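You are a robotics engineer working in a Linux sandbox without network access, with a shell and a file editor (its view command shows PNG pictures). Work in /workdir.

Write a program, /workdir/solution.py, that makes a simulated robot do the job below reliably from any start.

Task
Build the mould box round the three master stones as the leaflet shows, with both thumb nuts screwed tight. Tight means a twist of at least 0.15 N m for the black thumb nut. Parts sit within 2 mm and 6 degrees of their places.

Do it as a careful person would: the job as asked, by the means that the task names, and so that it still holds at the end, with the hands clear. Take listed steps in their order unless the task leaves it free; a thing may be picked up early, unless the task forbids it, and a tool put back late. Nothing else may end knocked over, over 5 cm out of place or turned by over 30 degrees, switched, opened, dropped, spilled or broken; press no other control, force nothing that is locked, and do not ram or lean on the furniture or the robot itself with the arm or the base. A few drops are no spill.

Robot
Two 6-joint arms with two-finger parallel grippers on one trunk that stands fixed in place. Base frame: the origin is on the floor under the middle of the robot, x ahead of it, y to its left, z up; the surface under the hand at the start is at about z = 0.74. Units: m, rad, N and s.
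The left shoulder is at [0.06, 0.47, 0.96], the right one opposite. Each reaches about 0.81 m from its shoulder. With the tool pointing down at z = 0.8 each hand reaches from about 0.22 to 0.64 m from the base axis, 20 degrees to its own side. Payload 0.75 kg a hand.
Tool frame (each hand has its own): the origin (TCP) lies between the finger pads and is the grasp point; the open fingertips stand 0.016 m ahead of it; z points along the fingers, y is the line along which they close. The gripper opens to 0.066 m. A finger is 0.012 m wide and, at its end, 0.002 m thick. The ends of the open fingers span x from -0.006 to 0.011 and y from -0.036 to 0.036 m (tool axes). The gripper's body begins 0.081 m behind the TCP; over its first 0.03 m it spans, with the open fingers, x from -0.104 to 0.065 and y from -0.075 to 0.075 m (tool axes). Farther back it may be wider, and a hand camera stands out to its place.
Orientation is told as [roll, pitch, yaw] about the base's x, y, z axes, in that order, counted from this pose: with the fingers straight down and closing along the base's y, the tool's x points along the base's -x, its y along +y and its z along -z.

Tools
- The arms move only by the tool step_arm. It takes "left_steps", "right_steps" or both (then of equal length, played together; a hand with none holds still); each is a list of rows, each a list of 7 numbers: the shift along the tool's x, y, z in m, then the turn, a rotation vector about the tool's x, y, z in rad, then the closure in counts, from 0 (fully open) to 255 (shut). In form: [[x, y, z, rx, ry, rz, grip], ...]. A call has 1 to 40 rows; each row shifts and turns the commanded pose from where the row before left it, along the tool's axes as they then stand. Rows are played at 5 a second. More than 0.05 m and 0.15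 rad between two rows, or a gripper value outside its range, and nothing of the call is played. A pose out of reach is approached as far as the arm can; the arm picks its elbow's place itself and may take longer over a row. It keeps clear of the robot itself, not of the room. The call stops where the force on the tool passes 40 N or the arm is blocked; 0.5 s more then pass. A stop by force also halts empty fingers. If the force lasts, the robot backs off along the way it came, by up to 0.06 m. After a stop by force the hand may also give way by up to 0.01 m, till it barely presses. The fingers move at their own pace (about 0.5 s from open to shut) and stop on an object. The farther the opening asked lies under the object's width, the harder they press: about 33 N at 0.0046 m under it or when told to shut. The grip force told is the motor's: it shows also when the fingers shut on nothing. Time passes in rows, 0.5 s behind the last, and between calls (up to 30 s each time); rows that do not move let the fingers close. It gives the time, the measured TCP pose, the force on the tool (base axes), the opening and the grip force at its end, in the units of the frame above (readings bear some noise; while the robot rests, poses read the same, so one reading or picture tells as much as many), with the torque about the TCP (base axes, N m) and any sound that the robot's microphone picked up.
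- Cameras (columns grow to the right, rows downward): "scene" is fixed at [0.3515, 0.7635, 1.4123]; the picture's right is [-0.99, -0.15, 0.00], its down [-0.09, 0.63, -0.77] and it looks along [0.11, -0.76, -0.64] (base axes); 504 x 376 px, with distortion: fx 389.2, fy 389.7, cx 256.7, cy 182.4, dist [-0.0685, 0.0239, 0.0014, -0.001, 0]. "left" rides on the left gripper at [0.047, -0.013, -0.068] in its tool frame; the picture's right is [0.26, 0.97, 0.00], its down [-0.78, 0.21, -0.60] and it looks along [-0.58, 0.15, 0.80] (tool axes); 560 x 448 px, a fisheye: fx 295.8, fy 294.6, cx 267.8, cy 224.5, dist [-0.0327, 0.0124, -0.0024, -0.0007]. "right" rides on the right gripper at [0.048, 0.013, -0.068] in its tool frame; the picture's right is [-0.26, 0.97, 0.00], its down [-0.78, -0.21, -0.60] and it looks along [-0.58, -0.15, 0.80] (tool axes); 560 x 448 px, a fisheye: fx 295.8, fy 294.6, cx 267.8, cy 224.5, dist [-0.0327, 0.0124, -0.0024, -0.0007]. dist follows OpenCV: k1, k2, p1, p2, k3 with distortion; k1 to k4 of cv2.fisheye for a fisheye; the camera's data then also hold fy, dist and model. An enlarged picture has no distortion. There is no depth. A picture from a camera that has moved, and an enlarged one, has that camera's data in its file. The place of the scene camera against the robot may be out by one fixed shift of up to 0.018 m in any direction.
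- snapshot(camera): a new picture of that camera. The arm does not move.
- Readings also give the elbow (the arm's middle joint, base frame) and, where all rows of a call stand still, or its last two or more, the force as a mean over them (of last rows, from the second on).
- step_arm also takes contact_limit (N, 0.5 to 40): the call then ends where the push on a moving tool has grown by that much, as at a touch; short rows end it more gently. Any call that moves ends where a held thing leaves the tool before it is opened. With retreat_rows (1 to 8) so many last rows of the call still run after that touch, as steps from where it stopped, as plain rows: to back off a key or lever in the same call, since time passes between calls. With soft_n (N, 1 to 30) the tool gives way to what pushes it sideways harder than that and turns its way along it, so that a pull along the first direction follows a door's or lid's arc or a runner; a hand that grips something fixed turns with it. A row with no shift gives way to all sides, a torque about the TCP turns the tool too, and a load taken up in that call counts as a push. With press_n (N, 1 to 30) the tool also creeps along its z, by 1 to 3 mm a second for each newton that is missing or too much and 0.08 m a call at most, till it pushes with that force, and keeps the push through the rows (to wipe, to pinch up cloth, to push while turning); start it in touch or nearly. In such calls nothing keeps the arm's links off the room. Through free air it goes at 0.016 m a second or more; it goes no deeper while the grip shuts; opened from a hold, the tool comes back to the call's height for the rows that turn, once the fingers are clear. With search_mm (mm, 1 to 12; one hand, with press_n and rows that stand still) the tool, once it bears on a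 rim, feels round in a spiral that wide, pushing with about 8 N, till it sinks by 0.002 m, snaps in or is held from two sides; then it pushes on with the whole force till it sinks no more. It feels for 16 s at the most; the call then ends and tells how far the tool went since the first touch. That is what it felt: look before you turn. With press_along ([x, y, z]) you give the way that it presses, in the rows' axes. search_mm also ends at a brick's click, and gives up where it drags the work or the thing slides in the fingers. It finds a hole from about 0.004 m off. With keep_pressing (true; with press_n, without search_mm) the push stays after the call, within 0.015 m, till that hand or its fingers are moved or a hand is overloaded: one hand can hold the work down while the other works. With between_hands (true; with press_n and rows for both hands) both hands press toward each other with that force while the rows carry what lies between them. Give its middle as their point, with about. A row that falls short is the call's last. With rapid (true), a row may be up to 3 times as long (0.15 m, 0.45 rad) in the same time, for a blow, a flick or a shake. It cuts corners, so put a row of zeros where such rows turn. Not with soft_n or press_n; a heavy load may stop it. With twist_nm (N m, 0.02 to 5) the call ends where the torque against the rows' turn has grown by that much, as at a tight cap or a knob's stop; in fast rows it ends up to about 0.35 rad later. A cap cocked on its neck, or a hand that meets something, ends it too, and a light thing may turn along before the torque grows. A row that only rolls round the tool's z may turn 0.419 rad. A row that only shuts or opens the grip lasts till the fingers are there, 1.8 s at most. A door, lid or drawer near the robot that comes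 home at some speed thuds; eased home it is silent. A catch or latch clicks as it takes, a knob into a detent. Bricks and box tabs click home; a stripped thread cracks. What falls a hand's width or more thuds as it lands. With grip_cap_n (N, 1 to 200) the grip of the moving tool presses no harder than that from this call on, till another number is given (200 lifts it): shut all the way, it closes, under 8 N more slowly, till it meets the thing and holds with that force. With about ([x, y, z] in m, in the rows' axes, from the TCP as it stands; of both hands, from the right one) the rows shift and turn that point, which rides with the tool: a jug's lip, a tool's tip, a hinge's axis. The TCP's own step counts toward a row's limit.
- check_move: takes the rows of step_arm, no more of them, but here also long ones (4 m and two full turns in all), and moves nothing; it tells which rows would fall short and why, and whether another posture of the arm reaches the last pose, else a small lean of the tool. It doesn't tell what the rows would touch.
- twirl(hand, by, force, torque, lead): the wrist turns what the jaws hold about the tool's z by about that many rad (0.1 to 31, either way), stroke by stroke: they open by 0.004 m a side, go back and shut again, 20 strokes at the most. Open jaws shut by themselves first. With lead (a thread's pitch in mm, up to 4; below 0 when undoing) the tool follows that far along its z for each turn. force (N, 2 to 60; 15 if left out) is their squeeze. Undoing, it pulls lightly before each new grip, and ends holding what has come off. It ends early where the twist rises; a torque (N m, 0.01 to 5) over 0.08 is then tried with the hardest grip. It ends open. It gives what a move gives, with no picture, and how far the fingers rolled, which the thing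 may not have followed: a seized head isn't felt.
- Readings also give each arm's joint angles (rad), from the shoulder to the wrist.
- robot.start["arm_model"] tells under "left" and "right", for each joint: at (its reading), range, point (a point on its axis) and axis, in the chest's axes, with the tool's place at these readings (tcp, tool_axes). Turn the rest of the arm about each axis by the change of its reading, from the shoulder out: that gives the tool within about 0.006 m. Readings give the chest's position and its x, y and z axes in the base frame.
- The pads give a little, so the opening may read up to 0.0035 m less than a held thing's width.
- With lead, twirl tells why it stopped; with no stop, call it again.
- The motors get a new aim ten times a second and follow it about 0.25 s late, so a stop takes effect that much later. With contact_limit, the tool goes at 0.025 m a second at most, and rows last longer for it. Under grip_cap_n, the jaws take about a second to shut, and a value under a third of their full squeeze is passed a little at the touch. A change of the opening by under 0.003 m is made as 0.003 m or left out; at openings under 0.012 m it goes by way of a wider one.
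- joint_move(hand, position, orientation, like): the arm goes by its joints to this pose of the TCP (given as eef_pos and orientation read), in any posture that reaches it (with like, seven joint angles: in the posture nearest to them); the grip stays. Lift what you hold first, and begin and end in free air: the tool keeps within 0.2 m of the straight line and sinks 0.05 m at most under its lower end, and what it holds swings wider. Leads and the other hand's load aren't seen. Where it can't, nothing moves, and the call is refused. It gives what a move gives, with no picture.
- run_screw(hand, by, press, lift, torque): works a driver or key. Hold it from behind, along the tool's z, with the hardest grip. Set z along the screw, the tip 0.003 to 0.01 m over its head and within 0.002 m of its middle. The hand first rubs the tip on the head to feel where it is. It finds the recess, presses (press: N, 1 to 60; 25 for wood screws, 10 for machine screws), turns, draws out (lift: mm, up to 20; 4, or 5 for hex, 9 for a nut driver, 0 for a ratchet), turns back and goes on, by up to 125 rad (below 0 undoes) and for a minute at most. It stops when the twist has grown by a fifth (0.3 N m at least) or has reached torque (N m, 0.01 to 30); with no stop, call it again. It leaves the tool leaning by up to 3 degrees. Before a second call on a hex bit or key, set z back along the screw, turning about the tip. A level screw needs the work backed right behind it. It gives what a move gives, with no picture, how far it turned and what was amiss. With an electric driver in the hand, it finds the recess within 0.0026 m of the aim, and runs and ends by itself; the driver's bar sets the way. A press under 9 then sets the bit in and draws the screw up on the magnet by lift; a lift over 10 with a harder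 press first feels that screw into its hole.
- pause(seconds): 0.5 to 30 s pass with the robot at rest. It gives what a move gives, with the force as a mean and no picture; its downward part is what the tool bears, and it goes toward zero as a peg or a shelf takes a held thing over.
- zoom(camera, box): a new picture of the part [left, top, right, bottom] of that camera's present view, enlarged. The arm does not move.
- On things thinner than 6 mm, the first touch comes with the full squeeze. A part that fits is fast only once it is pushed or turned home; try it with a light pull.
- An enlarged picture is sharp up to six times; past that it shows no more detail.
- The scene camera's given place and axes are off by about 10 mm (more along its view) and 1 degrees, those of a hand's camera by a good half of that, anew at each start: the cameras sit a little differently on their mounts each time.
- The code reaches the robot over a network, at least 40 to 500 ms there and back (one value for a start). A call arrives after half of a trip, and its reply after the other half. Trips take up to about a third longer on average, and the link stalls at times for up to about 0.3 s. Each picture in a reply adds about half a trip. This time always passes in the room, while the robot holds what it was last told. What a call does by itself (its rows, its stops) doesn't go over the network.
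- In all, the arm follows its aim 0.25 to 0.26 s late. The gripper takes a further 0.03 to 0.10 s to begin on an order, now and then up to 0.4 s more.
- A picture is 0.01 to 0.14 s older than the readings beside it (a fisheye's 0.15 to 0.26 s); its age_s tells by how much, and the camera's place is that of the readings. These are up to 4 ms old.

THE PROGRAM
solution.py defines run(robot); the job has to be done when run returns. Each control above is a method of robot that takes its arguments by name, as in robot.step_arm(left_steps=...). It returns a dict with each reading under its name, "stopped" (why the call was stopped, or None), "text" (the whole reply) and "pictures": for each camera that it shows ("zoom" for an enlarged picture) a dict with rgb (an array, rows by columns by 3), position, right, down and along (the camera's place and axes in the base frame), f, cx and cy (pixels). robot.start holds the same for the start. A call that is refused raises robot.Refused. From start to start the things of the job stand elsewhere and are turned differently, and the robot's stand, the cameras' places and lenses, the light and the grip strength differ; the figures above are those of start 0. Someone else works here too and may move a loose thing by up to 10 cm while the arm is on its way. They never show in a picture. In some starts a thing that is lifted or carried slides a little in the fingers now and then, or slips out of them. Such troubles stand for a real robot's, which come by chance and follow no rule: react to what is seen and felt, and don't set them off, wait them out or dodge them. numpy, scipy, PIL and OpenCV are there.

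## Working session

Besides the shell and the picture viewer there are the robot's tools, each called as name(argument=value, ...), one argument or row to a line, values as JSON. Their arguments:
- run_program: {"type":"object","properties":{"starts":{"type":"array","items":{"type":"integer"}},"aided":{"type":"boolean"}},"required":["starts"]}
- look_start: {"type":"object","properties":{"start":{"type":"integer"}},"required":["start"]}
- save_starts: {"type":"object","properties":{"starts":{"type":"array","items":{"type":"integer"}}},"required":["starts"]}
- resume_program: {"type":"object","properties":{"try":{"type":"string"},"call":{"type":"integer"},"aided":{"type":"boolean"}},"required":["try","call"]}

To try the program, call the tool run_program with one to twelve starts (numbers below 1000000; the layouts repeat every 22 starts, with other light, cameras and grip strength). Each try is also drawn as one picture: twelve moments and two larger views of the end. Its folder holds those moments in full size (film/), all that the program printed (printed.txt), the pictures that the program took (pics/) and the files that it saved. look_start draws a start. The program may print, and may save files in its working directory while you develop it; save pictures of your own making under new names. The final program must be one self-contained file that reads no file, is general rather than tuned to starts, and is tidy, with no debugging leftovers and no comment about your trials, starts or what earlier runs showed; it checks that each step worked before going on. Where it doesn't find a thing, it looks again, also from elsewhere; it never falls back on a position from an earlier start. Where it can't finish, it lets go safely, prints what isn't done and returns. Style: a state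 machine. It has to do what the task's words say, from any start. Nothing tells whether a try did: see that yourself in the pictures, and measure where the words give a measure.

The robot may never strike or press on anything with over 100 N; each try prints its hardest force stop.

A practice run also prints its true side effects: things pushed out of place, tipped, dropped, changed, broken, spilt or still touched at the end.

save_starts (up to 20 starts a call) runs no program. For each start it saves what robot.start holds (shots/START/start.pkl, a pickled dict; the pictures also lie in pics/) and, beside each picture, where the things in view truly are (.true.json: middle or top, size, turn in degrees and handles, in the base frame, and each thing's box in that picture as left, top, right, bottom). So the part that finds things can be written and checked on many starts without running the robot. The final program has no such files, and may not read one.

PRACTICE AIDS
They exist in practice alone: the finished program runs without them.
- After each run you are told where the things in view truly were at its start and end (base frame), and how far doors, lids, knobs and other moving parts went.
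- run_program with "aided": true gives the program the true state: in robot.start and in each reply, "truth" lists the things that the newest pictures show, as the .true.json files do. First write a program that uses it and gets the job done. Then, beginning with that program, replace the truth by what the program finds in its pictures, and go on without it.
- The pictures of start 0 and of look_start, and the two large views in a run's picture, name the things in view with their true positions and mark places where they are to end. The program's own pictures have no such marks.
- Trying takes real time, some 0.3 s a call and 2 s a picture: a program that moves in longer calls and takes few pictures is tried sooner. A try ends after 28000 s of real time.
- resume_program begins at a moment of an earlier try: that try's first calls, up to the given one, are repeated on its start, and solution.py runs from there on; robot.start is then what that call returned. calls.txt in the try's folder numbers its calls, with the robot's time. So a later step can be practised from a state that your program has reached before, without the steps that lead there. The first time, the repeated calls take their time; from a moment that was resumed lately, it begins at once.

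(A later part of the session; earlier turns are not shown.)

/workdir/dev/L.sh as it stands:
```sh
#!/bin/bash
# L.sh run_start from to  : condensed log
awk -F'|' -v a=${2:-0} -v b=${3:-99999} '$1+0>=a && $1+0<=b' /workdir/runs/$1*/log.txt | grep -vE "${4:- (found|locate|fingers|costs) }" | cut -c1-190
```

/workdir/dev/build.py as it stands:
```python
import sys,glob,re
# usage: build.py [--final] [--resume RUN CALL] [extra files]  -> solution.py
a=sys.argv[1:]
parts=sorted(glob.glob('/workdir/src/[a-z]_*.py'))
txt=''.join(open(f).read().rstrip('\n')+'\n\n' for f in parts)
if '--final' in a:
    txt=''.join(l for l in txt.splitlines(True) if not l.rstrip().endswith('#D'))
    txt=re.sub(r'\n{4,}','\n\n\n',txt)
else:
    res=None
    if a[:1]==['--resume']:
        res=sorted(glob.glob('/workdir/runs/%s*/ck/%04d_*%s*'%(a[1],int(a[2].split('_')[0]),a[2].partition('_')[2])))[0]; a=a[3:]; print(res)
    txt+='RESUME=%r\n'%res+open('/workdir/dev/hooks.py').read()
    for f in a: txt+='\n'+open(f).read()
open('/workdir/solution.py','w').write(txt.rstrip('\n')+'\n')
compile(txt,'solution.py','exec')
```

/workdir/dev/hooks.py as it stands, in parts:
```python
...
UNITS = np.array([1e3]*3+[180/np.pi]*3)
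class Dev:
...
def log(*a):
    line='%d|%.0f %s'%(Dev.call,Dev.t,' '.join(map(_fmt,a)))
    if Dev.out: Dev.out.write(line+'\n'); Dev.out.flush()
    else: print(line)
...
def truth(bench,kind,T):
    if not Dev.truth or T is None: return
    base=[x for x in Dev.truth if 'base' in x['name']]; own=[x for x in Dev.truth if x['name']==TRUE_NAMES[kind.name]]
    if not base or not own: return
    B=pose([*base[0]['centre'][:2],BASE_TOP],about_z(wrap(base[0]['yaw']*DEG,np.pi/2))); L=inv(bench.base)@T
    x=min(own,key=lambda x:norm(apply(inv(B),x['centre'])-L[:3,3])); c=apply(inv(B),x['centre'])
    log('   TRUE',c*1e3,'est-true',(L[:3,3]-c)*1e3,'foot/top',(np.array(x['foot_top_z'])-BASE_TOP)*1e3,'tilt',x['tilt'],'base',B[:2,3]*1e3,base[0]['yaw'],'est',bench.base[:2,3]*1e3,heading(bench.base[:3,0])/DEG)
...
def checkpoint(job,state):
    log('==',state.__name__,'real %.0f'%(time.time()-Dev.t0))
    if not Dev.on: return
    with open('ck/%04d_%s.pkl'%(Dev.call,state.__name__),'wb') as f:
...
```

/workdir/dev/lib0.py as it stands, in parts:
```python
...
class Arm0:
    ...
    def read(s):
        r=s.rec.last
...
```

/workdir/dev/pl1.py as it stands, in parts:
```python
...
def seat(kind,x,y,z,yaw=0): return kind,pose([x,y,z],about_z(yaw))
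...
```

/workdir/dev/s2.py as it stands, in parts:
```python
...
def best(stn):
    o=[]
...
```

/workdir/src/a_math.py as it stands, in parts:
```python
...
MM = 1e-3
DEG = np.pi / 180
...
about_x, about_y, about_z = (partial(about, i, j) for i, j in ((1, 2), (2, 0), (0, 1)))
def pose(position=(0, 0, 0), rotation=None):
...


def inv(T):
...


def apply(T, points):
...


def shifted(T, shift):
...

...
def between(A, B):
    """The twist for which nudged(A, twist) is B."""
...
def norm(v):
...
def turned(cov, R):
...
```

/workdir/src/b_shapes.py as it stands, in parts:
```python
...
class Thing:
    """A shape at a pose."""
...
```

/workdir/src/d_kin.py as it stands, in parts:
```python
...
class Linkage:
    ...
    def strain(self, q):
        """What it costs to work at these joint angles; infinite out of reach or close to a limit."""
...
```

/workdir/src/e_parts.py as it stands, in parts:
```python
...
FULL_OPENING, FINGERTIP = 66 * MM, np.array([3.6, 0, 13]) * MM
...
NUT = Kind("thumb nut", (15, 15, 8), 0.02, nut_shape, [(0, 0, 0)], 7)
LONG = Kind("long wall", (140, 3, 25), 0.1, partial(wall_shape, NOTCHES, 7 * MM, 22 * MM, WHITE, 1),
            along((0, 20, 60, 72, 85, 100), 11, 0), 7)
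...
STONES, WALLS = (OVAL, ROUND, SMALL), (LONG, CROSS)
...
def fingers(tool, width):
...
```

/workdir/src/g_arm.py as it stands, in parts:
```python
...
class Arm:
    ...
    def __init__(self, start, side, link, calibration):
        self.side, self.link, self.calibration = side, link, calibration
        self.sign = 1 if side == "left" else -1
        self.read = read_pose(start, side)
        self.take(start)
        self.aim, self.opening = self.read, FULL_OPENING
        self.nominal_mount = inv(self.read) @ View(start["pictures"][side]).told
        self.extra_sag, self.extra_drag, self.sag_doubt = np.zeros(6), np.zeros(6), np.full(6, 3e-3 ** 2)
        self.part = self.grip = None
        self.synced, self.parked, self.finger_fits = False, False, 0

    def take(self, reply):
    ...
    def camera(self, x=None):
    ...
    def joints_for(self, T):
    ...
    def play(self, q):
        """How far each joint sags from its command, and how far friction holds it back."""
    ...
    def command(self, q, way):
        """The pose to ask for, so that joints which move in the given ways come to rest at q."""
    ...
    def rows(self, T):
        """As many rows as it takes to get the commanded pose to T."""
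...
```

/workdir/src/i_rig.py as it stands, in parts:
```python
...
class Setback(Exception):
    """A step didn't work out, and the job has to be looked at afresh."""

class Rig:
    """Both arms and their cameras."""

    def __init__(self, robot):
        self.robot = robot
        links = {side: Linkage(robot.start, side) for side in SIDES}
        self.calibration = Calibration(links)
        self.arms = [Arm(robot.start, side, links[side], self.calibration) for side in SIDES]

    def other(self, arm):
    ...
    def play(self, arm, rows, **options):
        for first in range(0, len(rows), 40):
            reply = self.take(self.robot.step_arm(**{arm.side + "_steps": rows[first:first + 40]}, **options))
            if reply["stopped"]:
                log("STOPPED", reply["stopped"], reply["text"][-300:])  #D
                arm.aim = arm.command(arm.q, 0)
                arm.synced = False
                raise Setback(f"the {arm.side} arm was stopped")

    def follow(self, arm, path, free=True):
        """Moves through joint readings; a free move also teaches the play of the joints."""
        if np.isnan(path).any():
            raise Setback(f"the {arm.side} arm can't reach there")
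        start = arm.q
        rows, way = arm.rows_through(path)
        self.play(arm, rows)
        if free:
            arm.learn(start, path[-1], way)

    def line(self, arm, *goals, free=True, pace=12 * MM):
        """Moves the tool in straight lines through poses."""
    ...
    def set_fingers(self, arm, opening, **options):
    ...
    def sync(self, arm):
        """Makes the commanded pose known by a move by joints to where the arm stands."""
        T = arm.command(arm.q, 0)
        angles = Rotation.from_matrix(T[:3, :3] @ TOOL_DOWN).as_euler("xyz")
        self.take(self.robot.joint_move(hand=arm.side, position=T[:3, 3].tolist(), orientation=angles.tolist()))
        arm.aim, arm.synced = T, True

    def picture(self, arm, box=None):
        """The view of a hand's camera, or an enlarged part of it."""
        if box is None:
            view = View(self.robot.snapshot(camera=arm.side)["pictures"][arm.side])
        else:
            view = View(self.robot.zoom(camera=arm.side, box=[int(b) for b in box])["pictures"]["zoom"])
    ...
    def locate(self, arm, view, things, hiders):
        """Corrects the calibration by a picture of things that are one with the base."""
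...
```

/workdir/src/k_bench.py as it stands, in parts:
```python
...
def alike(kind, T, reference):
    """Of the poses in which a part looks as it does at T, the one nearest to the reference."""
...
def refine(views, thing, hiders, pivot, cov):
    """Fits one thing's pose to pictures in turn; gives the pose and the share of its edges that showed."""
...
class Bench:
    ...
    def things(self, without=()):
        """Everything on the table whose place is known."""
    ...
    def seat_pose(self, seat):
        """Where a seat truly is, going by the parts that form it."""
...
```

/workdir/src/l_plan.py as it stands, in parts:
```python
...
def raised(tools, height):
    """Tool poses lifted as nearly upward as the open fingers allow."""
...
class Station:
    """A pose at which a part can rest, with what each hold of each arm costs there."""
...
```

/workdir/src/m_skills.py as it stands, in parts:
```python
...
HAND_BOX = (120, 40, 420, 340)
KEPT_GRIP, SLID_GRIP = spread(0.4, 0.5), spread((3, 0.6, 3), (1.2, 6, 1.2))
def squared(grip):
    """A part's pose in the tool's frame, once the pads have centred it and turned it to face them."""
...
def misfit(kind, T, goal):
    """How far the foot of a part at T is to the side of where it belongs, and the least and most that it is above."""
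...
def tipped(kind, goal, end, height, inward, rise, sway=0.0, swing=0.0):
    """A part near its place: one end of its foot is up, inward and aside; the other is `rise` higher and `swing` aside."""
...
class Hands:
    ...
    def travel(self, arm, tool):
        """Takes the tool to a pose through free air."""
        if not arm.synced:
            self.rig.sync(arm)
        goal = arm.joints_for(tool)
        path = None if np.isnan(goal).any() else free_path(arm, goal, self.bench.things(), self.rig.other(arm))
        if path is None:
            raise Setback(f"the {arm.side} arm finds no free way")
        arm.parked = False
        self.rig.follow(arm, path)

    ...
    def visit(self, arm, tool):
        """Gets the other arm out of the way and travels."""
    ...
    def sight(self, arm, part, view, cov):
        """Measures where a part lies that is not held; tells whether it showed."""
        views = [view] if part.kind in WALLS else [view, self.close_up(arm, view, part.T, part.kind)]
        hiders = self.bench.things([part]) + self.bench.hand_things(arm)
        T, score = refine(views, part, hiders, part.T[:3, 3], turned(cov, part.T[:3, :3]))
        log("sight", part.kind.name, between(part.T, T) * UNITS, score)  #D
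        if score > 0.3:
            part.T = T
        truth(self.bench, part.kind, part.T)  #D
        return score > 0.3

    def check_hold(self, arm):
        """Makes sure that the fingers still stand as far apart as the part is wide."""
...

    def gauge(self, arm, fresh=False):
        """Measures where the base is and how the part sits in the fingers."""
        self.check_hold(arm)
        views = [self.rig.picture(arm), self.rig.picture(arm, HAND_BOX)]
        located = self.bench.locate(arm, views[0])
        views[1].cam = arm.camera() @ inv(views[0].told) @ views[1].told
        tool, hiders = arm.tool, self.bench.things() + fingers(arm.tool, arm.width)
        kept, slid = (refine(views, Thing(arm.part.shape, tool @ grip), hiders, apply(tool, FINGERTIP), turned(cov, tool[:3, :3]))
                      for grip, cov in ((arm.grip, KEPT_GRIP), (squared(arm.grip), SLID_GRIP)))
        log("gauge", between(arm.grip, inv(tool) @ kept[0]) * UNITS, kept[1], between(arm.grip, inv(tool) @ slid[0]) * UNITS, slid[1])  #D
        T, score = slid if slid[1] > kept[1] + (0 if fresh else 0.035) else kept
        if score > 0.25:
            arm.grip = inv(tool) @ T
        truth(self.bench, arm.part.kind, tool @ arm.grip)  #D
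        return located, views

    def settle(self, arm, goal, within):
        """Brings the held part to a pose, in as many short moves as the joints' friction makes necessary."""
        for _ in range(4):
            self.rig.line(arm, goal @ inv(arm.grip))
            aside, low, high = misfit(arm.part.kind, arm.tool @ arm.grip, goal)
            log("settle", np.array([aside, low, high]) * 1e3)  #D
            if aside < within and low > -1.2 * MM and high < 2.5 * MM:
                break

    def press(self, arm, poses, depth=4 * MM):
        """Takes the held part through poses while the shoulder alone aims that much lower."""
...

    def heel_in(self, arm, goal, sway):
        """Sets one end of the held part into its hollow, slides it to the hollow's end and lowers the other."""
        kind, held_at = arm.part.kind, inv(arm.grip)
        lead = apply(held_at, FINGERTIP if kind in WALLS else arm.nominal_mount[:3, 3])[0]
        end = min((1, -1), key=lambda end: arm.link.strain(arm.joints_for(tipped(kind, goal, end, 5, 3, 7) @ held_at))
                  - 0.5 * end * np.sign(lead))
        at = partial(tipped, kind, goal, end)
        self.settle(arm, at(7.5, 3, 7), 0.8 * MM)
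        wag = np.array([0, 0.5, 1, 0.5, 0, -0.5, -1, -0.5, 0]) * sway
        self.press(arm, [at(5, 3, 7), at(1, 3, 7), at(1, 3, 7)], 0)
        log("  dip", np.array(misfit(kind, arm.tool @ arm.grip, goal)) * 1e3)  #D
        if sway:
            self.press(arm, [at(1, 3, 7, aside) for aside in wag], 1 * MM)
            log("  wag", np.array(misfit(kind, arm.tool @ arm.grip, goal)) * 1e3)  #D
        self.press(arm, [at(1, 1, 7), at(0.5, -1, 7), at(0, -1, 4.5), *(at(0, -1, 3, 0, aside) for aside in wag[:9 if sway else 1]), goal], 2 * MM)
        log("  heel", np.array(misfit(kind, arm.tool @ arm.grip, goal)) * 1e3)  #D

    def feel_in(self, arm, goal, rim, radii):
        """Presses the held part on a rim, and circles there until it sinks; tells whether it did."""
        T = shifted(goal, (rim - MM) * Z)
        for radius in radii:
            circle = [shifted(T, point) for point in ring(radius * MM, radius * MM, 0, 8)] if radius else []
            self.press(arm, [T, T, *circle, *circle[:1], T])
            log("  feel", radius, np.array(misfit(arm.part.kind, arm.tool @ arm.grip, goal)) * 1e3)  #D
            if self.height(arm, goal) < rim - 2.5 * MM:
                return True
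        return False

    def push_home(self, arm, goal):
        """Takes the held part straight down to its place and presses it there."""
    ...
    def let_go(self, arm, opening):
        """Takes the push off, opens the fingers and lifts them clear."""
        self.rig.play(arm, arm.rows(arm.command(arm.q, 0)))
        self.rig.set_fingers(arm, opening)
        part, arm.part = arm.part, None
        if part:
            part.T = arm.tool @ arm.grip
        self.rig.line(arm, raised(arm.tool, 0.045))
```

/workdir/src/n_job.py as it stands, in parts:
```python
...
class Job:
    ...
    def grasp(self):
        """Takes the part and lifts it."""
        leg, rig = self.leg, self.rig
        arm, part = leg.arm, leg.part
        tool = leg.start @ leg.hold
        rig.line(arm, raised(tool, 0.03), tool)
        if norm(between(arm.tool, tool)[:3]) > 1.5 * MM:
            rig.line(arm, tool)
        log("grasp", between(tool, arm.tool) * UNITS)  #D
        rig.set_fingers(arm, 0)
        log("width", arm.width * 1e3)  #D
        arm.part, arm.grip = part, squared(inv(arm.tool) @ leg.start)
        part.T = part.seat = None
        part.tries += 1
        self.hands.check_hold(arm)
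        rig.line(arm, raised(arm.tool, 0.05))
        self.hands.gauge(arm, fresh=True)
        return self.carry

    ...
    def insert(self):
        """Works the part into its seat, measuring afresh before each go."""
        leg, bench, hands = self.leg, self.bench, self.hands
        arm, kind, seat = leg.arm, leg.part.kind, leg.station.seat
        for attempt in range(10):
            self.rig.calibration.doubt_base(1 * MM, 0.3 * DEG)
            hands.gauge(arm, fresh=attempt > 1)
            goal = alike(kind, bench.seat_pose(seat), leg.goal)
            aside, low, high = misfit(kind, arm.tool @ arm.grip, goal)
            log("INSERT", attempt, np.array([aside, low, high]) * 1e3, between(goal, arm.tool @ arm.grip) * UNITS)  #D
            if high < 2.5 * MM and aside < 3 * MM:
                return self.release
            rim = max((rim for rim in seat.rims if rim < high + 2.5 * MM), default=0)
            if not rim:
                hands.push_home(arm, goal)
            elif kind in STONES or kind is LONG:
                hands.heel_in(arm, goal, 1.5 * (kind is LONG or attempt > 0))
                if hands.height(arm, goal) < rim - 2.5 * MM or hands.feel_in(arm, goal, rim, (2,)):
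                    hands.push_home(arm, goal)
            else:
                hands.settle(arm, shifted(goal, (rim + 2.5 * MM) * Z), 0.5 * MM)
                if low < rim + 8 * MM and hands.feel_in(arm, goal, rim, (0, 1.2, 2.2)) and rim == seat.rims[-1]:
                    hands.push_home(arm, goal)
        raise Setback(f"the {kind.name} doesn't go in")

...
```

```bash
cd /workdir; python - <<'EOF'
import re
def sub(f,a,b,n=1):
    s=open('src/'+f).read(); assert a in s,(f,a); open('src/'+f,'w').write(s.replace(a,b,n))
# sync always
sub('g_arm.py','''        self.part = self.grip = None
        self.synced, self.parked, self.finger_fits = False, False, 0''','''        self.part = self.grip = None
        self.illusion, self.parked, self.finger_fits = pose(), False, 0''')
sub('i_rig.py','''                arm.aim = arm.command(arm.q, 0)
                arm.synced = False
                raise Setback(f"the {arm.side} arm was stopped")
''','''                self.sync(arm)
                raise Stop(f"the {arm.side} arm was stopped")
''')
sub('i_rig.py','''class Rig:''','''class Stop(Setback):
    """The robot has ended a move by itself."""


class Rig:''')
sub('i_rig.py','''        self.take(self.robot.joint_move(hand=arm.side, position=T[:3, 3].tolist(), orientation=angles.tolist()))
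        arm.aim, arm.synced = T, True
''','''        try:
            self.take(self.robot.joint_move(hand=arm.side, position=T[:3, 3].tolist(), orientation=angles.tolist()))
            arm.aim = T
        except self.robot.Refused as refusal:
            log("SYNC REFUSED", refusal)  #D
            if norm(between(arm.aim, T)[:3]) > 15 * MM:
                arm.aim = T
''')
sub('m_skills.py','''        if not arm.synced:
            self.rig.sync(arm)
''','''        self.rig.sync(arm)
''')
sub('m_skills.py','''        """Takes the push off, opens the fingers and lifts them clear."""
        self.rig.play(arm, arm.rows(arm.command(arm.q, 0)))
''','''        """Opens the fingers and lifts them clear."""
''')
sub('m_skills.py','''        if score > 0.3:
            part.T = T
        truth(self.bench, part.kind, part.T)  #D
        return score > 0.3
''','''        shown = score > (0.45 if part.kind in WALLS else 0.3)
        if shown:
            part.T = T
        truth(self.bench, part.kind, part.T)  #D
        return shown
''')
s=open('src/m_skills.py').read()
a=s.index('    def gauge('); b=s.index('    def settle(')
s=s[:a]+'''    def fit_grip(self, arm, margin):
        """Corrects the base's place, and gives the pose at which the held part shows in the tool's frame."""
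        self.check_hold(arm)
        views = [self.rig.picture(arm), self.rig.picture(arm, HAND_BOX)]
        self.bench.locate(arm, views[0])
        views[1].cam = arm.camera() @ inv(views[0].told) @ views[1].told
        tool, hiders = arm.tool, self.bench.things() + fingers(arm.tool, arm.width)
        kept, slid = (refine(views, Thing(arm.part.shape, tool @ grip @ arm.illusion), hiders, apply(tool, FINGERTIP),
                             turned(cov, tool[:3, :3])) for grip, cov in ((arm.grip, KEPT_GRIP), (squared(arm.grip), SLID_GRIP)))
        log("gauge", between(arm.grip @ arm.illusion, inv(tool) @ kept[0]) * UNITS, kept[1], between(arm.grip @ arm.illusion, inv(tool) @ slid[0]) * UNITS, slid[1])  #D
        T, score = slid if slid[1] > kept[1] + margin else kept
        return inv(tool) @ T if score > 0.25 else arm.grip @ arm.illusion

    def take_hold(self, arm, part, T):
        """Shuts the fingers on a part at T; a wall shows edge on and a little off its place, which is noted."""
        self.rig.set_fingers(arm, 0)
        log("width", arm.width * 1e3)  #D
        arm.part, arm.grip, arm.illusion = part, squared(inv(arm.tool) @ T), pose()
        part.T = part.seat = None
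        part.tries += 1
        self.check_hold(arm)
        if part.kind in WALLS:
            arm.illusion = inv(arm.grip) @ self.fit_grip(arm, -1)
            truth(self.bench, arm.part.kind, arm.tool @ arm.grip)  #D

    def gauge(self, arm, margin=0.035):
        """Measures where the base is and how the part sits in the fingers."""
        arm.grip = self.fit_grip(arm, margin) @ inv(arm.illusion)
        truth(self.bench, arm.part.kind, arm.tool @ arm.grip)  #D

'''+s[b:]
a=s.index('    def heel_in('); b=s.index('    def feel_in(')
s=s[:a]+'''    def heel_in(self, arm, goal, sway):
        """Sets one end of the held part into its hollow, slides it to the hollow's end and lowers the other."""
        kind, held_at = arm.part.kind, inv(arm.grip)
        inward, beyond = (5, 2.5) if kind in WALLS else (3, 1)
        lead = apply(held_at, FINGERTIP if kind in WALLS else arm.nominal_mount[:3, 3])[0]
        end = min((1, -1), key=lambda end: arm.link.strain(arm.joints_for(tipped(kind, goal, end, 5, inward, 7) @ held_at))
                  - 0.5 * end * np.sign(lead))
        at = partial(tipped, kind, goal, end)
        wag = np.array([0, 0.5, 1, 0.5, 0, -0.5, -1, -0.5, 0] if sway else [0]) * sway
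        self.settle(arm, at(7.5, inward, 7), 0.8 * MM)
        self.press(arm, [at(height, inward, 7) for height in (5, 1, 1)], 0)
        log("  dip", np.array(misfit(kind, arm.tool @ arm.grip, goal)) * 1e3)  #D
        if sway:
            self.press(arm, [at(1, inward, 7, aside) for aside in wag], 1 * MM)
            log("  wag", np.array(misfit(kind, arm.tool @ arm.grip, goal)) * 1e3)  #D
        slide = [at(0.5, x, 7) for x in np.linspace(inward, -beyond, 4)[1:]]
        self.press(arm, [*slide, at(0, -beyond, 4.5), *(at(0, -beyond, 3, 0, aside) for aside in wag), goal], 2 * MM)
        log("  heel", np.array(misfit(kind, arm.tool @ arm.grip, goal)) * 1e3)  #D

'''+s[b:]
open('src/m_skills.py','w').write(s)
sub('n_job.py','''        rig.set_fingers(arm, 0)
        log("width", arm.width * 1e3)  #D
        arm.part, arm.grip = part, squared(inv(arm.tool) @ leg.start)
        part.T = part.seat = None
        part.tries += 1
        self.hands.check_hold(arm)
        rig.line(arm, raised(arm.tool, 0.05))
        self.hands.gauge(arm, fresh=True)
''','''        self.hands.take_hold(arm, part, leg.start)
        rig.line(arm, raised(arm.tool, 0.05))
        self.hands.gauge(arm, 0.035 * (part.kind in WALLS))
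''')
sub('n_job.py','hands.gauge(arm, fresh=attempt > 1)','hands.gauge(arm, 0.035 if attempt < 2 else 0)')
sub('n_job.py','if high < 2.5 * MM and aside < 3 * MM:','if high < min(seat.rims[-1] / 2, 4 * MM) and aside < 6 * MM:')
sub('n_job.py','''            elif kind in STONES or kind is LONG:
                hands.heel_in(arm, goal, 1.5 * (kind is LONG or attempt > 0))
                if hands''','''            elif kind is LONG:
                hands.heel_in(arm, goal, 1.5)
                hands.push_home(arm, goal)
            elif kind in STONES:
                hands.heel_in(arm, goal, 1.5 * (attempt > 0))
                if hands''')
EOF
cat > dev/e6.py <<'EOF'
def stroke_tools(bench, part, T):
    st=Station(bench,NUT,T,without=[part]); best=(-1e9,)
    for a,arm in enumerate(bench.rig.arms):
        for h,hold in enumerate(NUT.holds):
            cost=st.tables[a,h]; tools=T@NUT.turns@hold; q=arm.joints_for(tools)
            for first in range(36):
                idx=(first-np.arange(19))%36
                ok=(cost[idx]<3)&np.r_[True,np.abs(np.diff(q[idx],axis=0)).max(1)<0.45]
                n=len(ok) if ok.all() else ok.argmin()
                if n<3: continue
                merit=np.log(n-1)-0.3*cost[idx[:n]].mean()-abs(hold[0,2])
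                if merit>best[0]: best=merit,arm,tools[idx[:n]],hold
    return best
def tr(job,arm):
    v=job.rig.picture(arm); job.bench.locate(arm,v)
    for x in Dev.truth:
        if 'nut' in x['name'] or 'base' in x['name']: log('   T',{k:x[k] for k in x if k not in('box','size')})
    return v
def experiment(job,state):
    rig,hands,bench=job.rig,job.hands,job.bench
    bench.steps=bench.steps[4:]
    s=getattr(job,state)
    while s!=job.insert: checkpoint(job,s); s=s()
    checkpoint(job,s)
    leg=job.leg; arm=leg.arm; part=leg.part
    hands.gauge(arm); goal=alike(NUT,bench.seat_pose(leg.station.seat),leg.goal)
    hands.settle(arm,shifted(goal,8.5*MM*Z),0.5*MM); hands.gauge(arm); goal=alike(NUT,bench.seat_pose(leg.station.seat),leg.goal)
    hands.settle(arm,shifted(goal,8.5*MM*Z),0.5*MM)
    hands.feel_in(arm,goal,6*MM,(0,)); tr(job,arm)
    hands.feel_in(arm,goal,6*MM,(1.2,)); tr(job,arm)
    hands.feel_in(arm,goal,6*MM,(2.2,)); tr(job,arm)
    hands.push_home(arm,goal); tr(job,arm); hands.gauge(arm)
    checkpoint(job,job.release)
    hands.let_go(arm,NUT.opening); tr(job,arm)
EOF
python dev/build.py dev/e6.py
```

```text
(no output)
```

run_program(
  starts=[0,1],
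  aided=true,
)

```text
start 0: the program ran to its end; ended at 147 s after 93 calls; force stops 0; side effects: none; picture: runs/021_start0/film.png
truly, at the start (base frame, m): oval master stone middle [0.383, -0.349, 0.758], turned -93.0 degrees; orange sprue cone middle [0.37, 0.305, 0.768], turned 78.0 degrees; round master stone middle [0.361, -0.165, 0.758], turned -24.0 degrees; orange sprue cone middle [0.434, 0.355, 0.768], turned -52.0 degrees; small master stone middle [0.37, -0.01, 0.758], turned -32.0 degrees; orange sprue cone middle [0.464, 0.299, 0.768], turned -119.0 degrees; long white wall middle [0.493, 0.214, 0.774], turned 0.0 degrees; long white wall middle [0.493, 0.259, 0.774], turned 0.0 degrees; teal cross wall middle [0.553, -0.196, 0.771], turned 0.0 degrees; teal cross wall middle [0.553, -0.243, 0.771], turned 0.0 degrees; teal cross wall middle [0.553, -0.29, 0.771], turned 0.0 degrees; teal cross wall middle [0.553, -0.337, 0.771], turned 0.0 degrees; black thumb nut middle [0.619, 0.303, 0.757], turned 88.0 degrees; black thumb nut middle [0.626, 0.415, 0.755], turned -162.0 degrees; mould box base middle [0.513, 0.009, 0.785], turned -90.0 degrees; casting work board middle [0.493, 0.009, 0.754], turned -90.0 degrees
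truly, at the end (base frame, m): oval master stone middle [0.383, -0.349, 0.758], turned -93.0 degrees; orange sprue cone middle [0.37, 0.305, 0.768], turned 78.0 degrees; round master stone middle [0.361, -0.165, 0.758], turned -24.0 degrees; orange sprue cone middle [0.434, 0.355, 0.768], turned -52.0 degrees; small master stone middle [0.37, -0.01, 0.758], turned -32.0 degrees; orange sprue cone middle [0.464, 0.299, 0.768], turned -119.0 degrees; long white wall middle [0.493, 0.214, 0.774], turned 0.0 degrees; long white wall middle [0.493, 0.259, 0.774], turned 0.0 degrees; teal cross wall middle [0.553, -0.196, 0.771], turned 0.0 degrees; teal cross wall middle [0.553, -0.243, 0.771], turned 0.0 degrees; teal cross wall middle [0.553, -0.29, 0.771], turned 0.0 degrees; teal cross wall middle [0.553, -0.337, 0.771], turned 0.0 degrees; black thumb nut middle [0.515, -0.126, 0.823], turned 80.0 degrees; black thumb nut middle [0.626, 0.415, 0.755], turned -162.0 degrees; mould box base middle [0.514, 0.009, 0.785], turned -90.0 degrees; casting work board middle [0.493, 0.009, 0.754], turned -90.0 degrees
calls 93 t 146.7 real 156 seated 0 setbacks 0

start 1: the program ran to its end; ended at 147 s after 78 calls; force stops 0; side effects: none; picture: runs/021_start1/film.png
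truly, at the start (base frame, m): oval master stone middle [0.327, -0.397, 0.757], turned 158.0 degrees; orange sprue cone middle [0.494, 0.307, 0.768], turned -130.0 degrees; round master stone middle [0.532, -0.4, 0.756], turned 63.0 degrees; orange sprue cone middle [0.543, 0.301, 0.768], turned 125.0 degrees; small master stone middle [0.354, -0.229, 0.758], turned 8.0 degrees; orange sprue cone middle [0.408, 0.285, 0.768], turned -178.0 degrees; long white wall middle [0.443, 0.214, 0.774], turned 0.0 degrees; long white wall middle [0.443, 0.259, 0.774], turned 0.0 degrees; teal cross wall middle [0.503, -0.196, 0.771], turned 0.0 degrees; teal cross wall middle [0.503, -0.243, 0.771], turned 0.0 degrees; teal cross wall middle [0.503, -0.29, 0.771], turned 0.0 degrees; teal cross wall middle [0.503, -0.337, 0.771], turned 0.0 degrees; black thumb nut middle [0.363, 0.364, 0.757], turned -143.0 degrees; black thumb nut middle [0.482, 0.379, 0.757], turned 104.0 degrees; mould box base middle [0.463, 0.009, 0.785], turned -90.0 degrees; casting work board middle [0.443, 0.009, 0.754], turned -90.0 degrees
truly, at the end (base frame, m): oval master stone middle [0.327, -0.397, 0.757], turned 158.0 degrees; orange sprue cone middle [0.494, 0.307, 0.768], turned -130.0 degrees; round master stone middle [0.532, -0.4, 0.756], turned 63.0 degrees; orange sprue cone middle [0.543, 0.301, 0.768], turned 125.0 degrees; small master stone middle [0.354, -0.229, 0.758], turned 8.0 degrees; orange sprue cone middle [0.408, 0.285, 0.768], turned -178.0 degrees; long white wall middle [0.443, 0.214, 0.774], turned 0.0 degrees; long white wall middle [0.443, 0.259, 0.774], turned 0.0 degrees; teal cross wall middle [0.503, -0.196, 0.771], turned 0.0 degrees; teal cross wall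 middle [0.503, -0.243, 0.771], turned 0.0 degrees; teal cross wall middle [0.503, -0.29, 0.771], turned 0.0 degrees; teal cross wall middle [0.503, -0.337, 0.771], turned 0.0 degrees; black thumb nut middle [0.363, 0.364, 0.757], turned -143.0 degrees; black thumb nut middle [0.465, -0.128, 0.823], turned 125.0 degrees; mould box base middle [0.464, 0.007, 0.785], turned -90.0 degrees; casting work board middle [0.443, 0.009, 0.754], turned -90.0 degrees
calls 78 t 146.0 real 154 seated 0 setbacks 0
```

```bash
cd /workdir; for s in 0 1; do grep -n "== insert" runs/021_start$s/log.txt | head -1; awk '/== insert/{f=1} f' runs/021_start$s/log.txt | grep -vE " (locate|found) " | cut -c1-260; done
```

```text
71:68|121 == insert real 104
68|121 == insert real 104
70|121 gauge [0.1 -0.1 0.0 0.1 0.1 -0.0] 0.78 [0.2 -0.1 -0.0 0.1 0.4 -0.0] 0.80
70|121    TRUE [2.0 -133.0 83.0] est-true [-1.2 -0.1 1.2] foot/top [75.0 91.0] tilt 0 base [513.0 9.0] -90.00 est [513.7 12.2] 0.20
71|122 settle [1.0 -0.7 -0.7]
72|124 settle [1.2 -1.0 -0.9]
73|125 settle [1.1 -1.5 -1.3]
74|126 settle [1.2 0.2 0.3]
76|126 gauge [-0.1 -0.0 -0.0 0.1 0.0 -0.0] 0.79 [-0.1 -0.0 -0.0 0.1 0.0 -0.0] 0.79
76|126    TRUE [2.0 -134.0 67.0] est-true [-1.0 0.7 0.9] foot/top [59.0 75.0] tilt 0 base [513.0 9.0] -90.00 est [513.7 12.2] 0.19
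77|128 settle [1.6 -0.2 -0.1]
78|130 settle [1.4 0.2 0.3]
79|131 settle [1.3 0.1 0.2]
80|132 settle [1.2 0.2 0.3]
81|134   feel 0 [1.2 6.5 6.7]
82|134    T {'name': 'black thumb nut', 'centre': [0.515, -0.125, 0.829], 'yaw': 79.0, 'tilt': 0, 'foot_top_z': [0.821, 0.837]}
82|134    T {'name': 'black thumb nut', 'centre': [0.626, 0.415, 0.755], 'yaw': -162.0, 'tilt': 33, 'foot_top_z': [0.737, 0.772]}
82|134    T {'name': 'mould box base', 'centre': [0.513, 0.009, 0.785], 'yaw': -90.0, 'tilt': 0, 'foot_top_z': [0.749, 0.821]}
83|138   feel 1.20 [0.6 0.9 1.1]
84|138    T {'name': 'black thumb nut', 'centre': [0.513, -0.126, 0.823], 'yaw': 80.0, 'tilt': 0, 'foot_top_z': [0.815, 0.831]}
84|138    T {'name': 'black thumb nut', 'centre': [0.626, 0.415, 0.755], 'yaw': -162.0, 'tilt': 33, 'foot_top_z': [0.737, 0.772]}
84|138    T {'name': 'mould box base', 'centre': [0.513, 0.008, 0.785], 'yaw': -90.0, 'tilt': 0, 'foot_top_z': [0.749, 0.821]}
85|141   feel 2.20 [0.4 1.1 1.3]
86|141    T {'name': 'black thumb nut', 'centre': [0.514, -0.126, 0.823], 'yaw': 80.0, 'tilt': 0, 'foot_top_z': [0.815, 0.831]}
86|141    T {'name': 'black thumb nut', 'centre': [0.626, 0.415, 0.755], 'yaw': -162.0, 'tilt': 33, 'foot_top_z': [0.737, 0.772]}
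86|141    T {'name': 'mould box base', 'centre': [0.514, 0.009, 0.785], 'yaw': -90.0, 'tilt': 0, 'foot_top_z': [0.749, 0.821]}
87|143   home [0.6 1.1 1.2]
88|143    T {'name': 'black thumb nut', 'centre': [0.515, -0.126, 0.823], 'yaw': 80.0, 'tilt': 0, 'foot_top_z': [0.815, 0.832]}
88|143    T {'name': 'black thumb nut', 'centre': [0.626, 0.415, 0.755], 'yaw': -162.0, 'tilt': 33, 'foot_top_z': [0.737, 0.772]}
88|143    T {'name': 'mould box base', 'centre': [0.514, 0.009, 0.785], 'yaw': -90.0, 'tilt': 0, 'foot_top_z': [0.749, 0.821]}
90|143 gauge [-0.2 0.1 -0.0 -0.0 -0.1 -0.0] 0.79 [-0.2 0.1 -0.0 -0.0 -0.3 0.0] 0.79
90|143    TRUE [1.0 -135.0 59.0] est-true [-0.6 0.6 1.2] foot/top [51.0 68.0] tilt 0 base [514.0 9.0] -90.00 est [513.8 12.3] 0.21
90|143 == release real 152
93|147    T {'name': 'black thumb nut', 'centre': [0.515, -0.126, 0.823], 'yaw': 80.0, 'tilt': 0, 'foot_top_z': [0.815, 0.831]}
93|147    T {'name': 'black thumb nut', 'centre': [0.626, 0.415, 0.755], 'yaw': -162.0, 'tilt': 33, 'foot_top_z': [0.737, 0.772]}
93|147    T {'name': 'mould box base', 'centre': [0.514, 0.009, 0.785], 'yaw': -90.0, 'tilt': 0, 'foot_top_z': [0.749, 0.821]}
55:53|111 == insert real 92
53|111 == insert real 92
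55|111 gauge [0.3 -0.1 -0.1 -0.1 0.2 0.0] 0.71 [0.9 -0.1 -0.9 -0.3 2.0 0.2] 0.76
55|111    TRUE [2.0 -135.0 83.0] est-true [-1.0 0.9 2.0] foot/top [75.0 91.0] tilt 0 base [463.0 9.0] -90.00 est [465.8 12.2] 0.33
56|114 settle [0.6 -1.9 -1.8]
57|116 settle [1.1 -3.0 -2.8]
58|118 settle [0.7 -1.3 -1.2]
59|119 settle [1.7 -2.8 -2.5]
61|119 gauge [-0.1 -0.0 0.0 0.0 -0.1 -0.0] 0.77 [-0.2 0.0 0.2 0.2 -0.7 -0.1] 0.78
61|119    TRUE [0.0 -135.0 64.0] est-true [-0.9 0.9 0.8] foot/top [56.0 73.0] tilt 1 base [463.0 9.0] -90.00 est [466.1 12.0] 0.30
62|122 settle [1.4 -2.0 -1.9]
63|124 settle [0.9 1.0 1.1]
64|125 settle [2.0 -2.8 -2.6]
65|127 settle [0.6 -1.7 -1.5]
66|129   feel 0 [0.9 5.9 6.0]
67|129    T {'name': 'black thumb nut', 'centre': [0.363, 0.364, 0.757], 'yaw': -143.0, 'tilt': 0, 'foot_top_z': [0.749, 0.765]}
67|129    T {'name': 'black thumb nut', 'centre': [0.464, -0.128, 0.829], 'yaw': 124.0, 'tilt': 2, 'foot_top_z': [0.821, 0.838]}
67|129    T {'name': 'mould box base', 'centre': [0.463, 0.009, 0.785], 'yaw': -90.0, 'tilt': 0, 'foot_top_z': [0.749, 0.821]}
68|134   feel 1.20 [1.7 5.8 5.9]
69|134    T {'name': 'black thumb nut', 'centre': [0.363, 0.364, 0.757], 'yaw': -143.0, 'tilt': 0, 'foot_top_z': [0.749, 0.765]}
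69|134    T {'name': 'black thumb nut', 'centre': [0.465, -0.128, 0.829], 'yaw': 124.0, 'tilt': 2, 'foot_top_z': [0.82, 0.838]}
69|134    T {'name': 'mould box base', 'centre': [0.464, 0.008, 0.785], 'yaw': -90.0, 'tilt': 0, 'foot_top_z': [0.749, 0.821]}
70|138   feel 2.20 [0.3 -0.2 -0.0]
71|138    T {'name': 'black thumb nut', 'centre': [0.363, 0.364, 0.757], 'yaw': -143.0, 'tilt': 0, 'foot_top_z': [0.749, 0.765]}
71|138    T {'name': 'black thumb nut', 'centre': [0.464, -0.127, 0.823], 'yaw': 125.0, 'tilt': 0, 'foot_top_z': [0.815, 0.831]}
71|138    T {'name': 'mould box base', 'centre': [0.464, 0.007, 0.785], 'yaw': -90.0, 'tilt': 0, 'foot_top_z': [0.749, 0.821]}
72|141   home [1.0 -0.1 -0.0]
73|141    T {'name': 'black thumb nut', 'centre': [0.363, 0.364, 0.757], 'yaw': -143.0, 'tilt': 0, 'foot_top_z': [0.749, 0.765]}
73|141    T {'name': 'black thumb nut', 'centre': [0.465, -0.128, 0.824], 'yaw': 125.0, 'tilt': 0, 'foot_top_z': [0.816, 0.832]}
73|141    T {'name': 'mould box base', 'centre': [0.464, 0.007, 0.785], 'yaw': -90.0, 'tilt': 0, 'foot_top_z': [0.749, 0.821]}
75|141 gauge [-0.1 0.1 0.3 -0.0 0.2 0.0] 0.75 [-0.1 0.2 0.4 -0.2 0.9 0.2] 0.78
75|141    TRUE [1.0 -135.0 60.0] est-true [0.2 -0.9 -0.4] foot/top [52.0 68.0] tilt 0 base [464.0 7.0] -90.00 est [466.4 11.9] 0.26
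75|141 == release real 149
78|146    T {'name': 'black thumb nut', 'centre': [0.363, 0.364, 0.757], 'yaw': -143.0, 'tilt': 0, 'foot_top_z': [0.749, 0.765]}
78|146    T {'name': 'black thumb nut', 'centre': [0.465, -0.128, 0.823], 'yaw': 125.0, 'tilt': 0, 'foot_top_z': [0.815, 0.831]}
78|146    T {'name': 'mould box base', 'centre': [0.464, 0.007, 0.785], 'yaw': -90.0, 'tilt': 0, 'foot_top_z': [0.749, 0.821]}
```

```bash
cd /workdir; python - <<'EOF'
s=open('dev/e6.py').read()
s=s[:s.index('def tr(')]+'''
def tr(job,arm):
    v=job.rig.picture(arm); job.bench.locate(arm,v)
    x=min((x for x in Dev.truth if 'nut' in x['name']),key=lambda x:-x['centre'][2]); b=[x for x in Dev.truth if 'base' in x['name']][0]
    log('   T',x['centre'],x['yaw'],x['tilt'],b['centre'],b['yaw'])
    return v
def experiment(job,state):
    rig,hands,bench=job.rig,job.hands,job.bench
    leg=job.leg; arm=leg.arm; part=leg.part; seat=leg.station.seat
    hands.let_go(arm,NUT.opening); part.seat=seat; part.local=seat.local
    merit,arm,tools,hold=stroke_tools(bench,part,bench.seat_pose(seat))
    log('plan',arm.side,len(tools),hold,tools[0],tools[-1])
    local=inv(bench.seat_pose(seat))@tools
    hands.visit(arm,raised(tools[0],0.04)); tr(job,arm)
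    for k in range(6):
        tools=shifted(bench.seat_pose(seat),2*MM*Z)@local
        rig.line(arm,tools[0]); log('at',between(tools[0],arm.tool)*UNITS)
        rig.set_fingers(arm,0,grip_cap_n=12); log('w',arm.width*1e3,arm.torque*100)
        rig.follow(arm,arm.joints_for(tools[1:]),free=False); log('end',between(tools[-1],arm.tool)*UNITS,arm.width*1e3,arm.torque*100)
        rig.set_fingers(arm,NUT.opening); tr(job,arm)
        rig.follow(arm,arm.joints_for(tools[-2::-1]))
    checkpoint(job,job.release)
'''
open('dev/e7.py','w').write(s)
EOF
python dev/build.py --resume 021_start0 90 dev/e7.py
```

```text
/workdir/runs/021_start0/ck/0090_release.pkl
```

resume_program(
  try="021_start0",
  call=90,
  aided=true,
)

```text
start 0: the program ran to its end; ended at 283 s after 41 calls; force stops 0; side effects: none; picture: runs/022_start0/film.png
truly, at the start (base frame, m): oval master stone middle [0.383, -0.349, 0.758], turned -93.0 degrees; orange sprue cone middle [0.37, 0.305, 0.768], turned 78.0 degrees; round master stone middle [0.361, -0.165, 0.758], turned -24.0 degrees; orange sprue cone middle [0.434, 0.355, 0.768], turned -52.0 degrees; small master stone middle [0.37, -0.01, 0.758], turned -32.0 degrees; orange sprue cone middle [0.464, 0.299, 0.768], turned -119.0 degrees; long white wall middle [0.493, 0.214, 0.774], turned 0.0 degrees; long white wall middle [0.493, 0.259, 0.774], turned 0.0 degrees; teal cross wall middle [0.553, -0.196, 0.771], turned 0.0 degrees; teal cross wall middle [0.553, -0.243, 0.771], turned 0.0 degrees; teal cross wall middle [0.553, -0.29, 0.771], turned 0.0 degrees; teal cross wall middle [0.553, -0.337, 0.771], turned 0.0 degrees; black thumb nut middle [0.619, 0.303, 0.757], turned 88.0 degrees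; black thumb nut middle [0.626, 0.415, 0.755], turned -162.0 degrees; mould box base middle [0.513, 0.009, 0.785], turned -90.0 degrees; casting work board middle [0.493, 0.009, 0.754], turned -90.0 degrees
truly, at the end (base frame, m): oval master stone middle [0.383, -0.349, 0.758], turned -93.0 degrees; orange sprue cone middle [0.37, 0.305, 0.768], turned 78.0 degrees; round master stone middle [0.361, -0.165, 0.758], turned -24.0 degrees; orange sprue cone middle [0.434, 0.355, 0.768], turned -52.0 degrees; small master stone middle [0.37, -0.01, 0.758], turned -32.0 degrees; orange sprue cone middle [0.464, 0.299, 0.768], turned -119.0 degrees; long white wall middle [0.493, 0.214, 0.774], turned 0.0 degrees; long white wall middle [0.493, 0.259, 0.774], turned 0.0 degrees; teal cross wall middle [0.553, -0.196, 0.771], turned 0.0 degrees; teal cross wall middle [0.553, -0.243, 0.771], turned 0.0 degrees; teal cross wall middle [0.553, -0.29, 0.771], turned 0.0 degrees; teal cross wall middle [0.553, -0.337, 0.771], turned 0.0 degrees; black thumb nut middle [0.515, -0.125, 0.821], turned 85.0 degrees; black thumb nut middle [0.626, 0.415, 0.755], turned -162.0 degrees; mould box base middle [0.514, 0.009, 0.785], turned -90.0 degrees; casting work board middle [0.493, 0.009, 0.754], turned -90.0 degrees
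calls 131 t 283.1 real 248 seated 1 setbacks 0
```

```bash
cd /workdir; dev/L.sh 022
```

```text
92|147 plan right 19 <1.3 0.0 13.4 tilt170/0 yaw180> <513.5 -121.2 836.4 tilt170/130 yaw-50> <515.1 -123.2 836.4 tilt170/-50 yaw130>
95|152    T [0.515, -0.126, 0.823] 80.00 0 [0.514, 0.009, 0.785] -90.00
96|155 at [-0.8 0.2 -3.5 -0.2 0.1 0.3]
97|157 w 29.00 [23.0 -16.0 -4.0]
98|165 end [0.5 -0.7 0.4 -0.2 -0.1 0.0] 29.00 [18.0 -33.0 12.0]
100|167    T [0.514, -0.126, 0.823] -99.00 0 [0.514, 0.009, 0.785] -90.00
102|177 at [0.6 0.3 0.6 0.0 -0.0 0.2]
103|179 w 28.80 [-2.0 -12.0 -1.0]
104|187 end [0.3 0.1 0.5 0.2 -0.3 -0.2] 28.60 [20.0 -44.0 15.0]
106|188    T [0.515, -0.125, 0.823] 83.00 0 [0.514, 0.009, 0.785] -90.00
108|198 at [-0.5 -0.3 -1.0 0.1 -0.1 -0.2]
109|200 w 28.60 [-7.0 30.0 1.0]
110|209 end [-0.7 -0.0 0.4 0.0 0.2 -0.1] 28.60 [-29.0 8.0 -3.0]
112|210    T [0.514, -0.126, 0.822] -96.00 0 [0.514, 0.009, 0.785] -90.00
114|220 at [0.5 0.4 0.3 0.0 -0.1 0.2]
115|222 w 28.60 [-18.0 44.0 2.0]
116|230 end [0.3 0.2 -0.1 0.0 -0.2 0.2] 28.60 [18.0 -39.0 15.0]
118|232    T [0.515, -0.125, 0.822] 85.00 0 [0.514, 0.009, 0.785] -90.00
120|241 at [1.1 -0.2 0.2 0.1 -0.2 0.1]
121|244 w 28.60 [-7.0 -3.0 -2.0]
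122|252 end [-1.1 0.1 -0.1 0.1 0.1 0.2] 28.60 [15.0 -48.0 11.0]
124|253    T [0.514, -0.126, 0.821] -95.00 0 [0.514, 0.009, 0.785] -90.00
126|263 at [0.1 0.9 1.9 0.1 -0.1 -0.1]
127|265 w 28.60 [-8.0 -5.0 1.0]
128|273 end [0.6 -0.6 0.8 0.1 -0.2 0.0] 28.60 [-31.0 17.0 -5.0]
130|275    T [0.515, -0.125, 0.821] 85.00 0 [0.514, 0.009, 0.785] -90.00
131|283 == release real 248
```

```bash
cd /workdir; python - <<'EOF'
def sub(f,a,b,n=1):
    s=open('src/'+f).read(); assert a in s,(f,a); open('src/'+f,'w').write(s.replace(a,b,n))
sub('i_rig.py','def follow(self, arm, path, free=True):','def follow(self, arm, path, free=True, **options):')
sub('i_rig.py','''        self.play(arm, rows)
        if free''','''        self.play(arm, rows, **options)
        if free''')
s=open('dev/e7.py').read()
s=s[:s.index('def experiment(')]+'''
def experiment(job,state):
    rig,hands,bench=job.rig,job.hands,job.bench
    leg=job.leg; arm=leg.arm; part=leg.part; seat=leg.station.seat
    merit,arm,tools,hold=stroke_tools(bench,part,bench.seat_pose(seat))
    first=inv(bench.seat_pose(seat))@tools[0]
    local=np.array([pose(rotation=about_z(-a*DEG))@first for a in np.arange(0,181,7.5)])
    n=len(local)-1; stops=0
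    for k in range(12):
        tools=shifted(bench.seat_pose(seat),-3*MM*Z)@local
        rig.line(arm,tools[0]); log('at',between(tools[0],arm.tool)*UNITS)
        rig.set_fingers(arm,0,grip_cap_n=12 if stops<2 else 200); log('w',arm.width*1e3,arm.torque*100)
        try: rig.follow(arm,arm.joints_for(tools[1:]),free=False,twist_nm=0.2 if stops<2 else 0.4)
        except Stop: stops+=1
        n=int(np.argmin([norm(between(t,arm.tool)[3:]) for t in tools]))
        log('end',n*7.5,between(tools[n],arm.tool)*UNITS,arm.width*1e3,arm.torque*100)
        rig.set_fingers(arm,NUT.opening); tr(job,arm)
        rig.follow(arm,arm.joints_for(tools[n::-1]))
        checkpoint(job,job.release)
        if stops>3: break
'''
open('dev/e7.py','w').write(s)
EOF
python dev/build.py --resume 022_start0 131 dev/e7.py
```

```text
/workdir/runs/022_start0/ck/0131_release.pkl
```

resume_program(
  try="022_start0",
  call=131,
  aided=true,
)

```text
start 0: the program ran to its end; ended at 514 s after 72 calls; force stops 0; side effects: none; picture: runs/023_start0/film.png
truly, at the start (base frame, m): oval master stone middle [0.383, -0.349, 0.758], turned -93.0 degrees; orange sprue cone middle [0.37, 0.305, 0.768], turned 78.0 degrees; round master stone middle [0.361, -0.165, 0.758], turned -24.0 degrees; orange sprue cone middle [0.434, 0.355, 0.768], turned -52.0 degrees; small master stone middle [0.37, -0.01, 0.758], turned -32.0 degrees; orange sprue cone middle [0.464, 0.299, 0.768], turned -119.0 degrees; long white wall middle [0.493, 0.214, 0.774], turned 0.0 degrees; long white wall middle [0.493, 0.259, 0.774], turned 0.0 degrees; teal cross wall middle [0.553, -0.196, 0.771], turned 0.0 degrees; teal cross wall middle [0.553, -0.243, 0.771], turned 0.0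 degrees; teal cross wall middle [0.553, -0.29, 0.771], turned 0.0 degrees; teal cross wall middle [0.553, -0.337, 0.771], turned 0.0 degrees; black thumb nut middle [0.619, 0.303, 0.757], turned 88.0 degrees; black thumb nut middle [0.626, 0.415, 0.755], turned -162.0 degrees; mould box base middle [0.513, 0.009, 0.785], turned -90.0 degrees; casting work board middle [0.493, 0.009, 0.754], turned -90.0 degrees
truly, at the end (base frame, m): oval master stone middle [0.383, -0.349, 0.758], turned -93.0 degrees; orange sprue cone middle [0.37, 0.305, 0.768], turned 78.0 degrees; round master stone middle [0.361, -0.165, 0.758], turned -24.0 degrees; orange sprue cone middle [0.434, 0.355, 0.768], turned -52.0 degrees; small master stone middle [0.37, -0.01, 0.758], turned -32.0 degrees; orange sprue cone middle [0.464, 0.299, 0.768], turned -119.0 degrees; long white wall middle [0.493, 0.214, 0.774], turned 0.0 degrees; long white wall middle [0.493, 0.259, 0.774], turned 0.0 degrees; teal cross wall middle [0.553, -0.196, 0.771], turned 0.0 degrees; teal cross wall middle [0.553, -0.243, 0.771], turned 0.0 degrees; teal cross wall middle [0.553, -0.29, 0.771], turned 0.0 degrees; teal cross wall middle [0.553, -0.337, 0.771], turned 0.0 degrees; black thumb nut middle [0.512, -0.123, 0.817], turned -101.0 degrees; black thumb nut middle [0.627, 0.415, 0.754], turned -162.0 degrees; mould box base middle [0.513, 0.012, 0.785], turned -91.0 degrees; casting work board middle [0.493, 0.009, 0.754], turned -90.0 degrees
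calls 203 t 513.5 real 440 seated 1 setbacks 0
```

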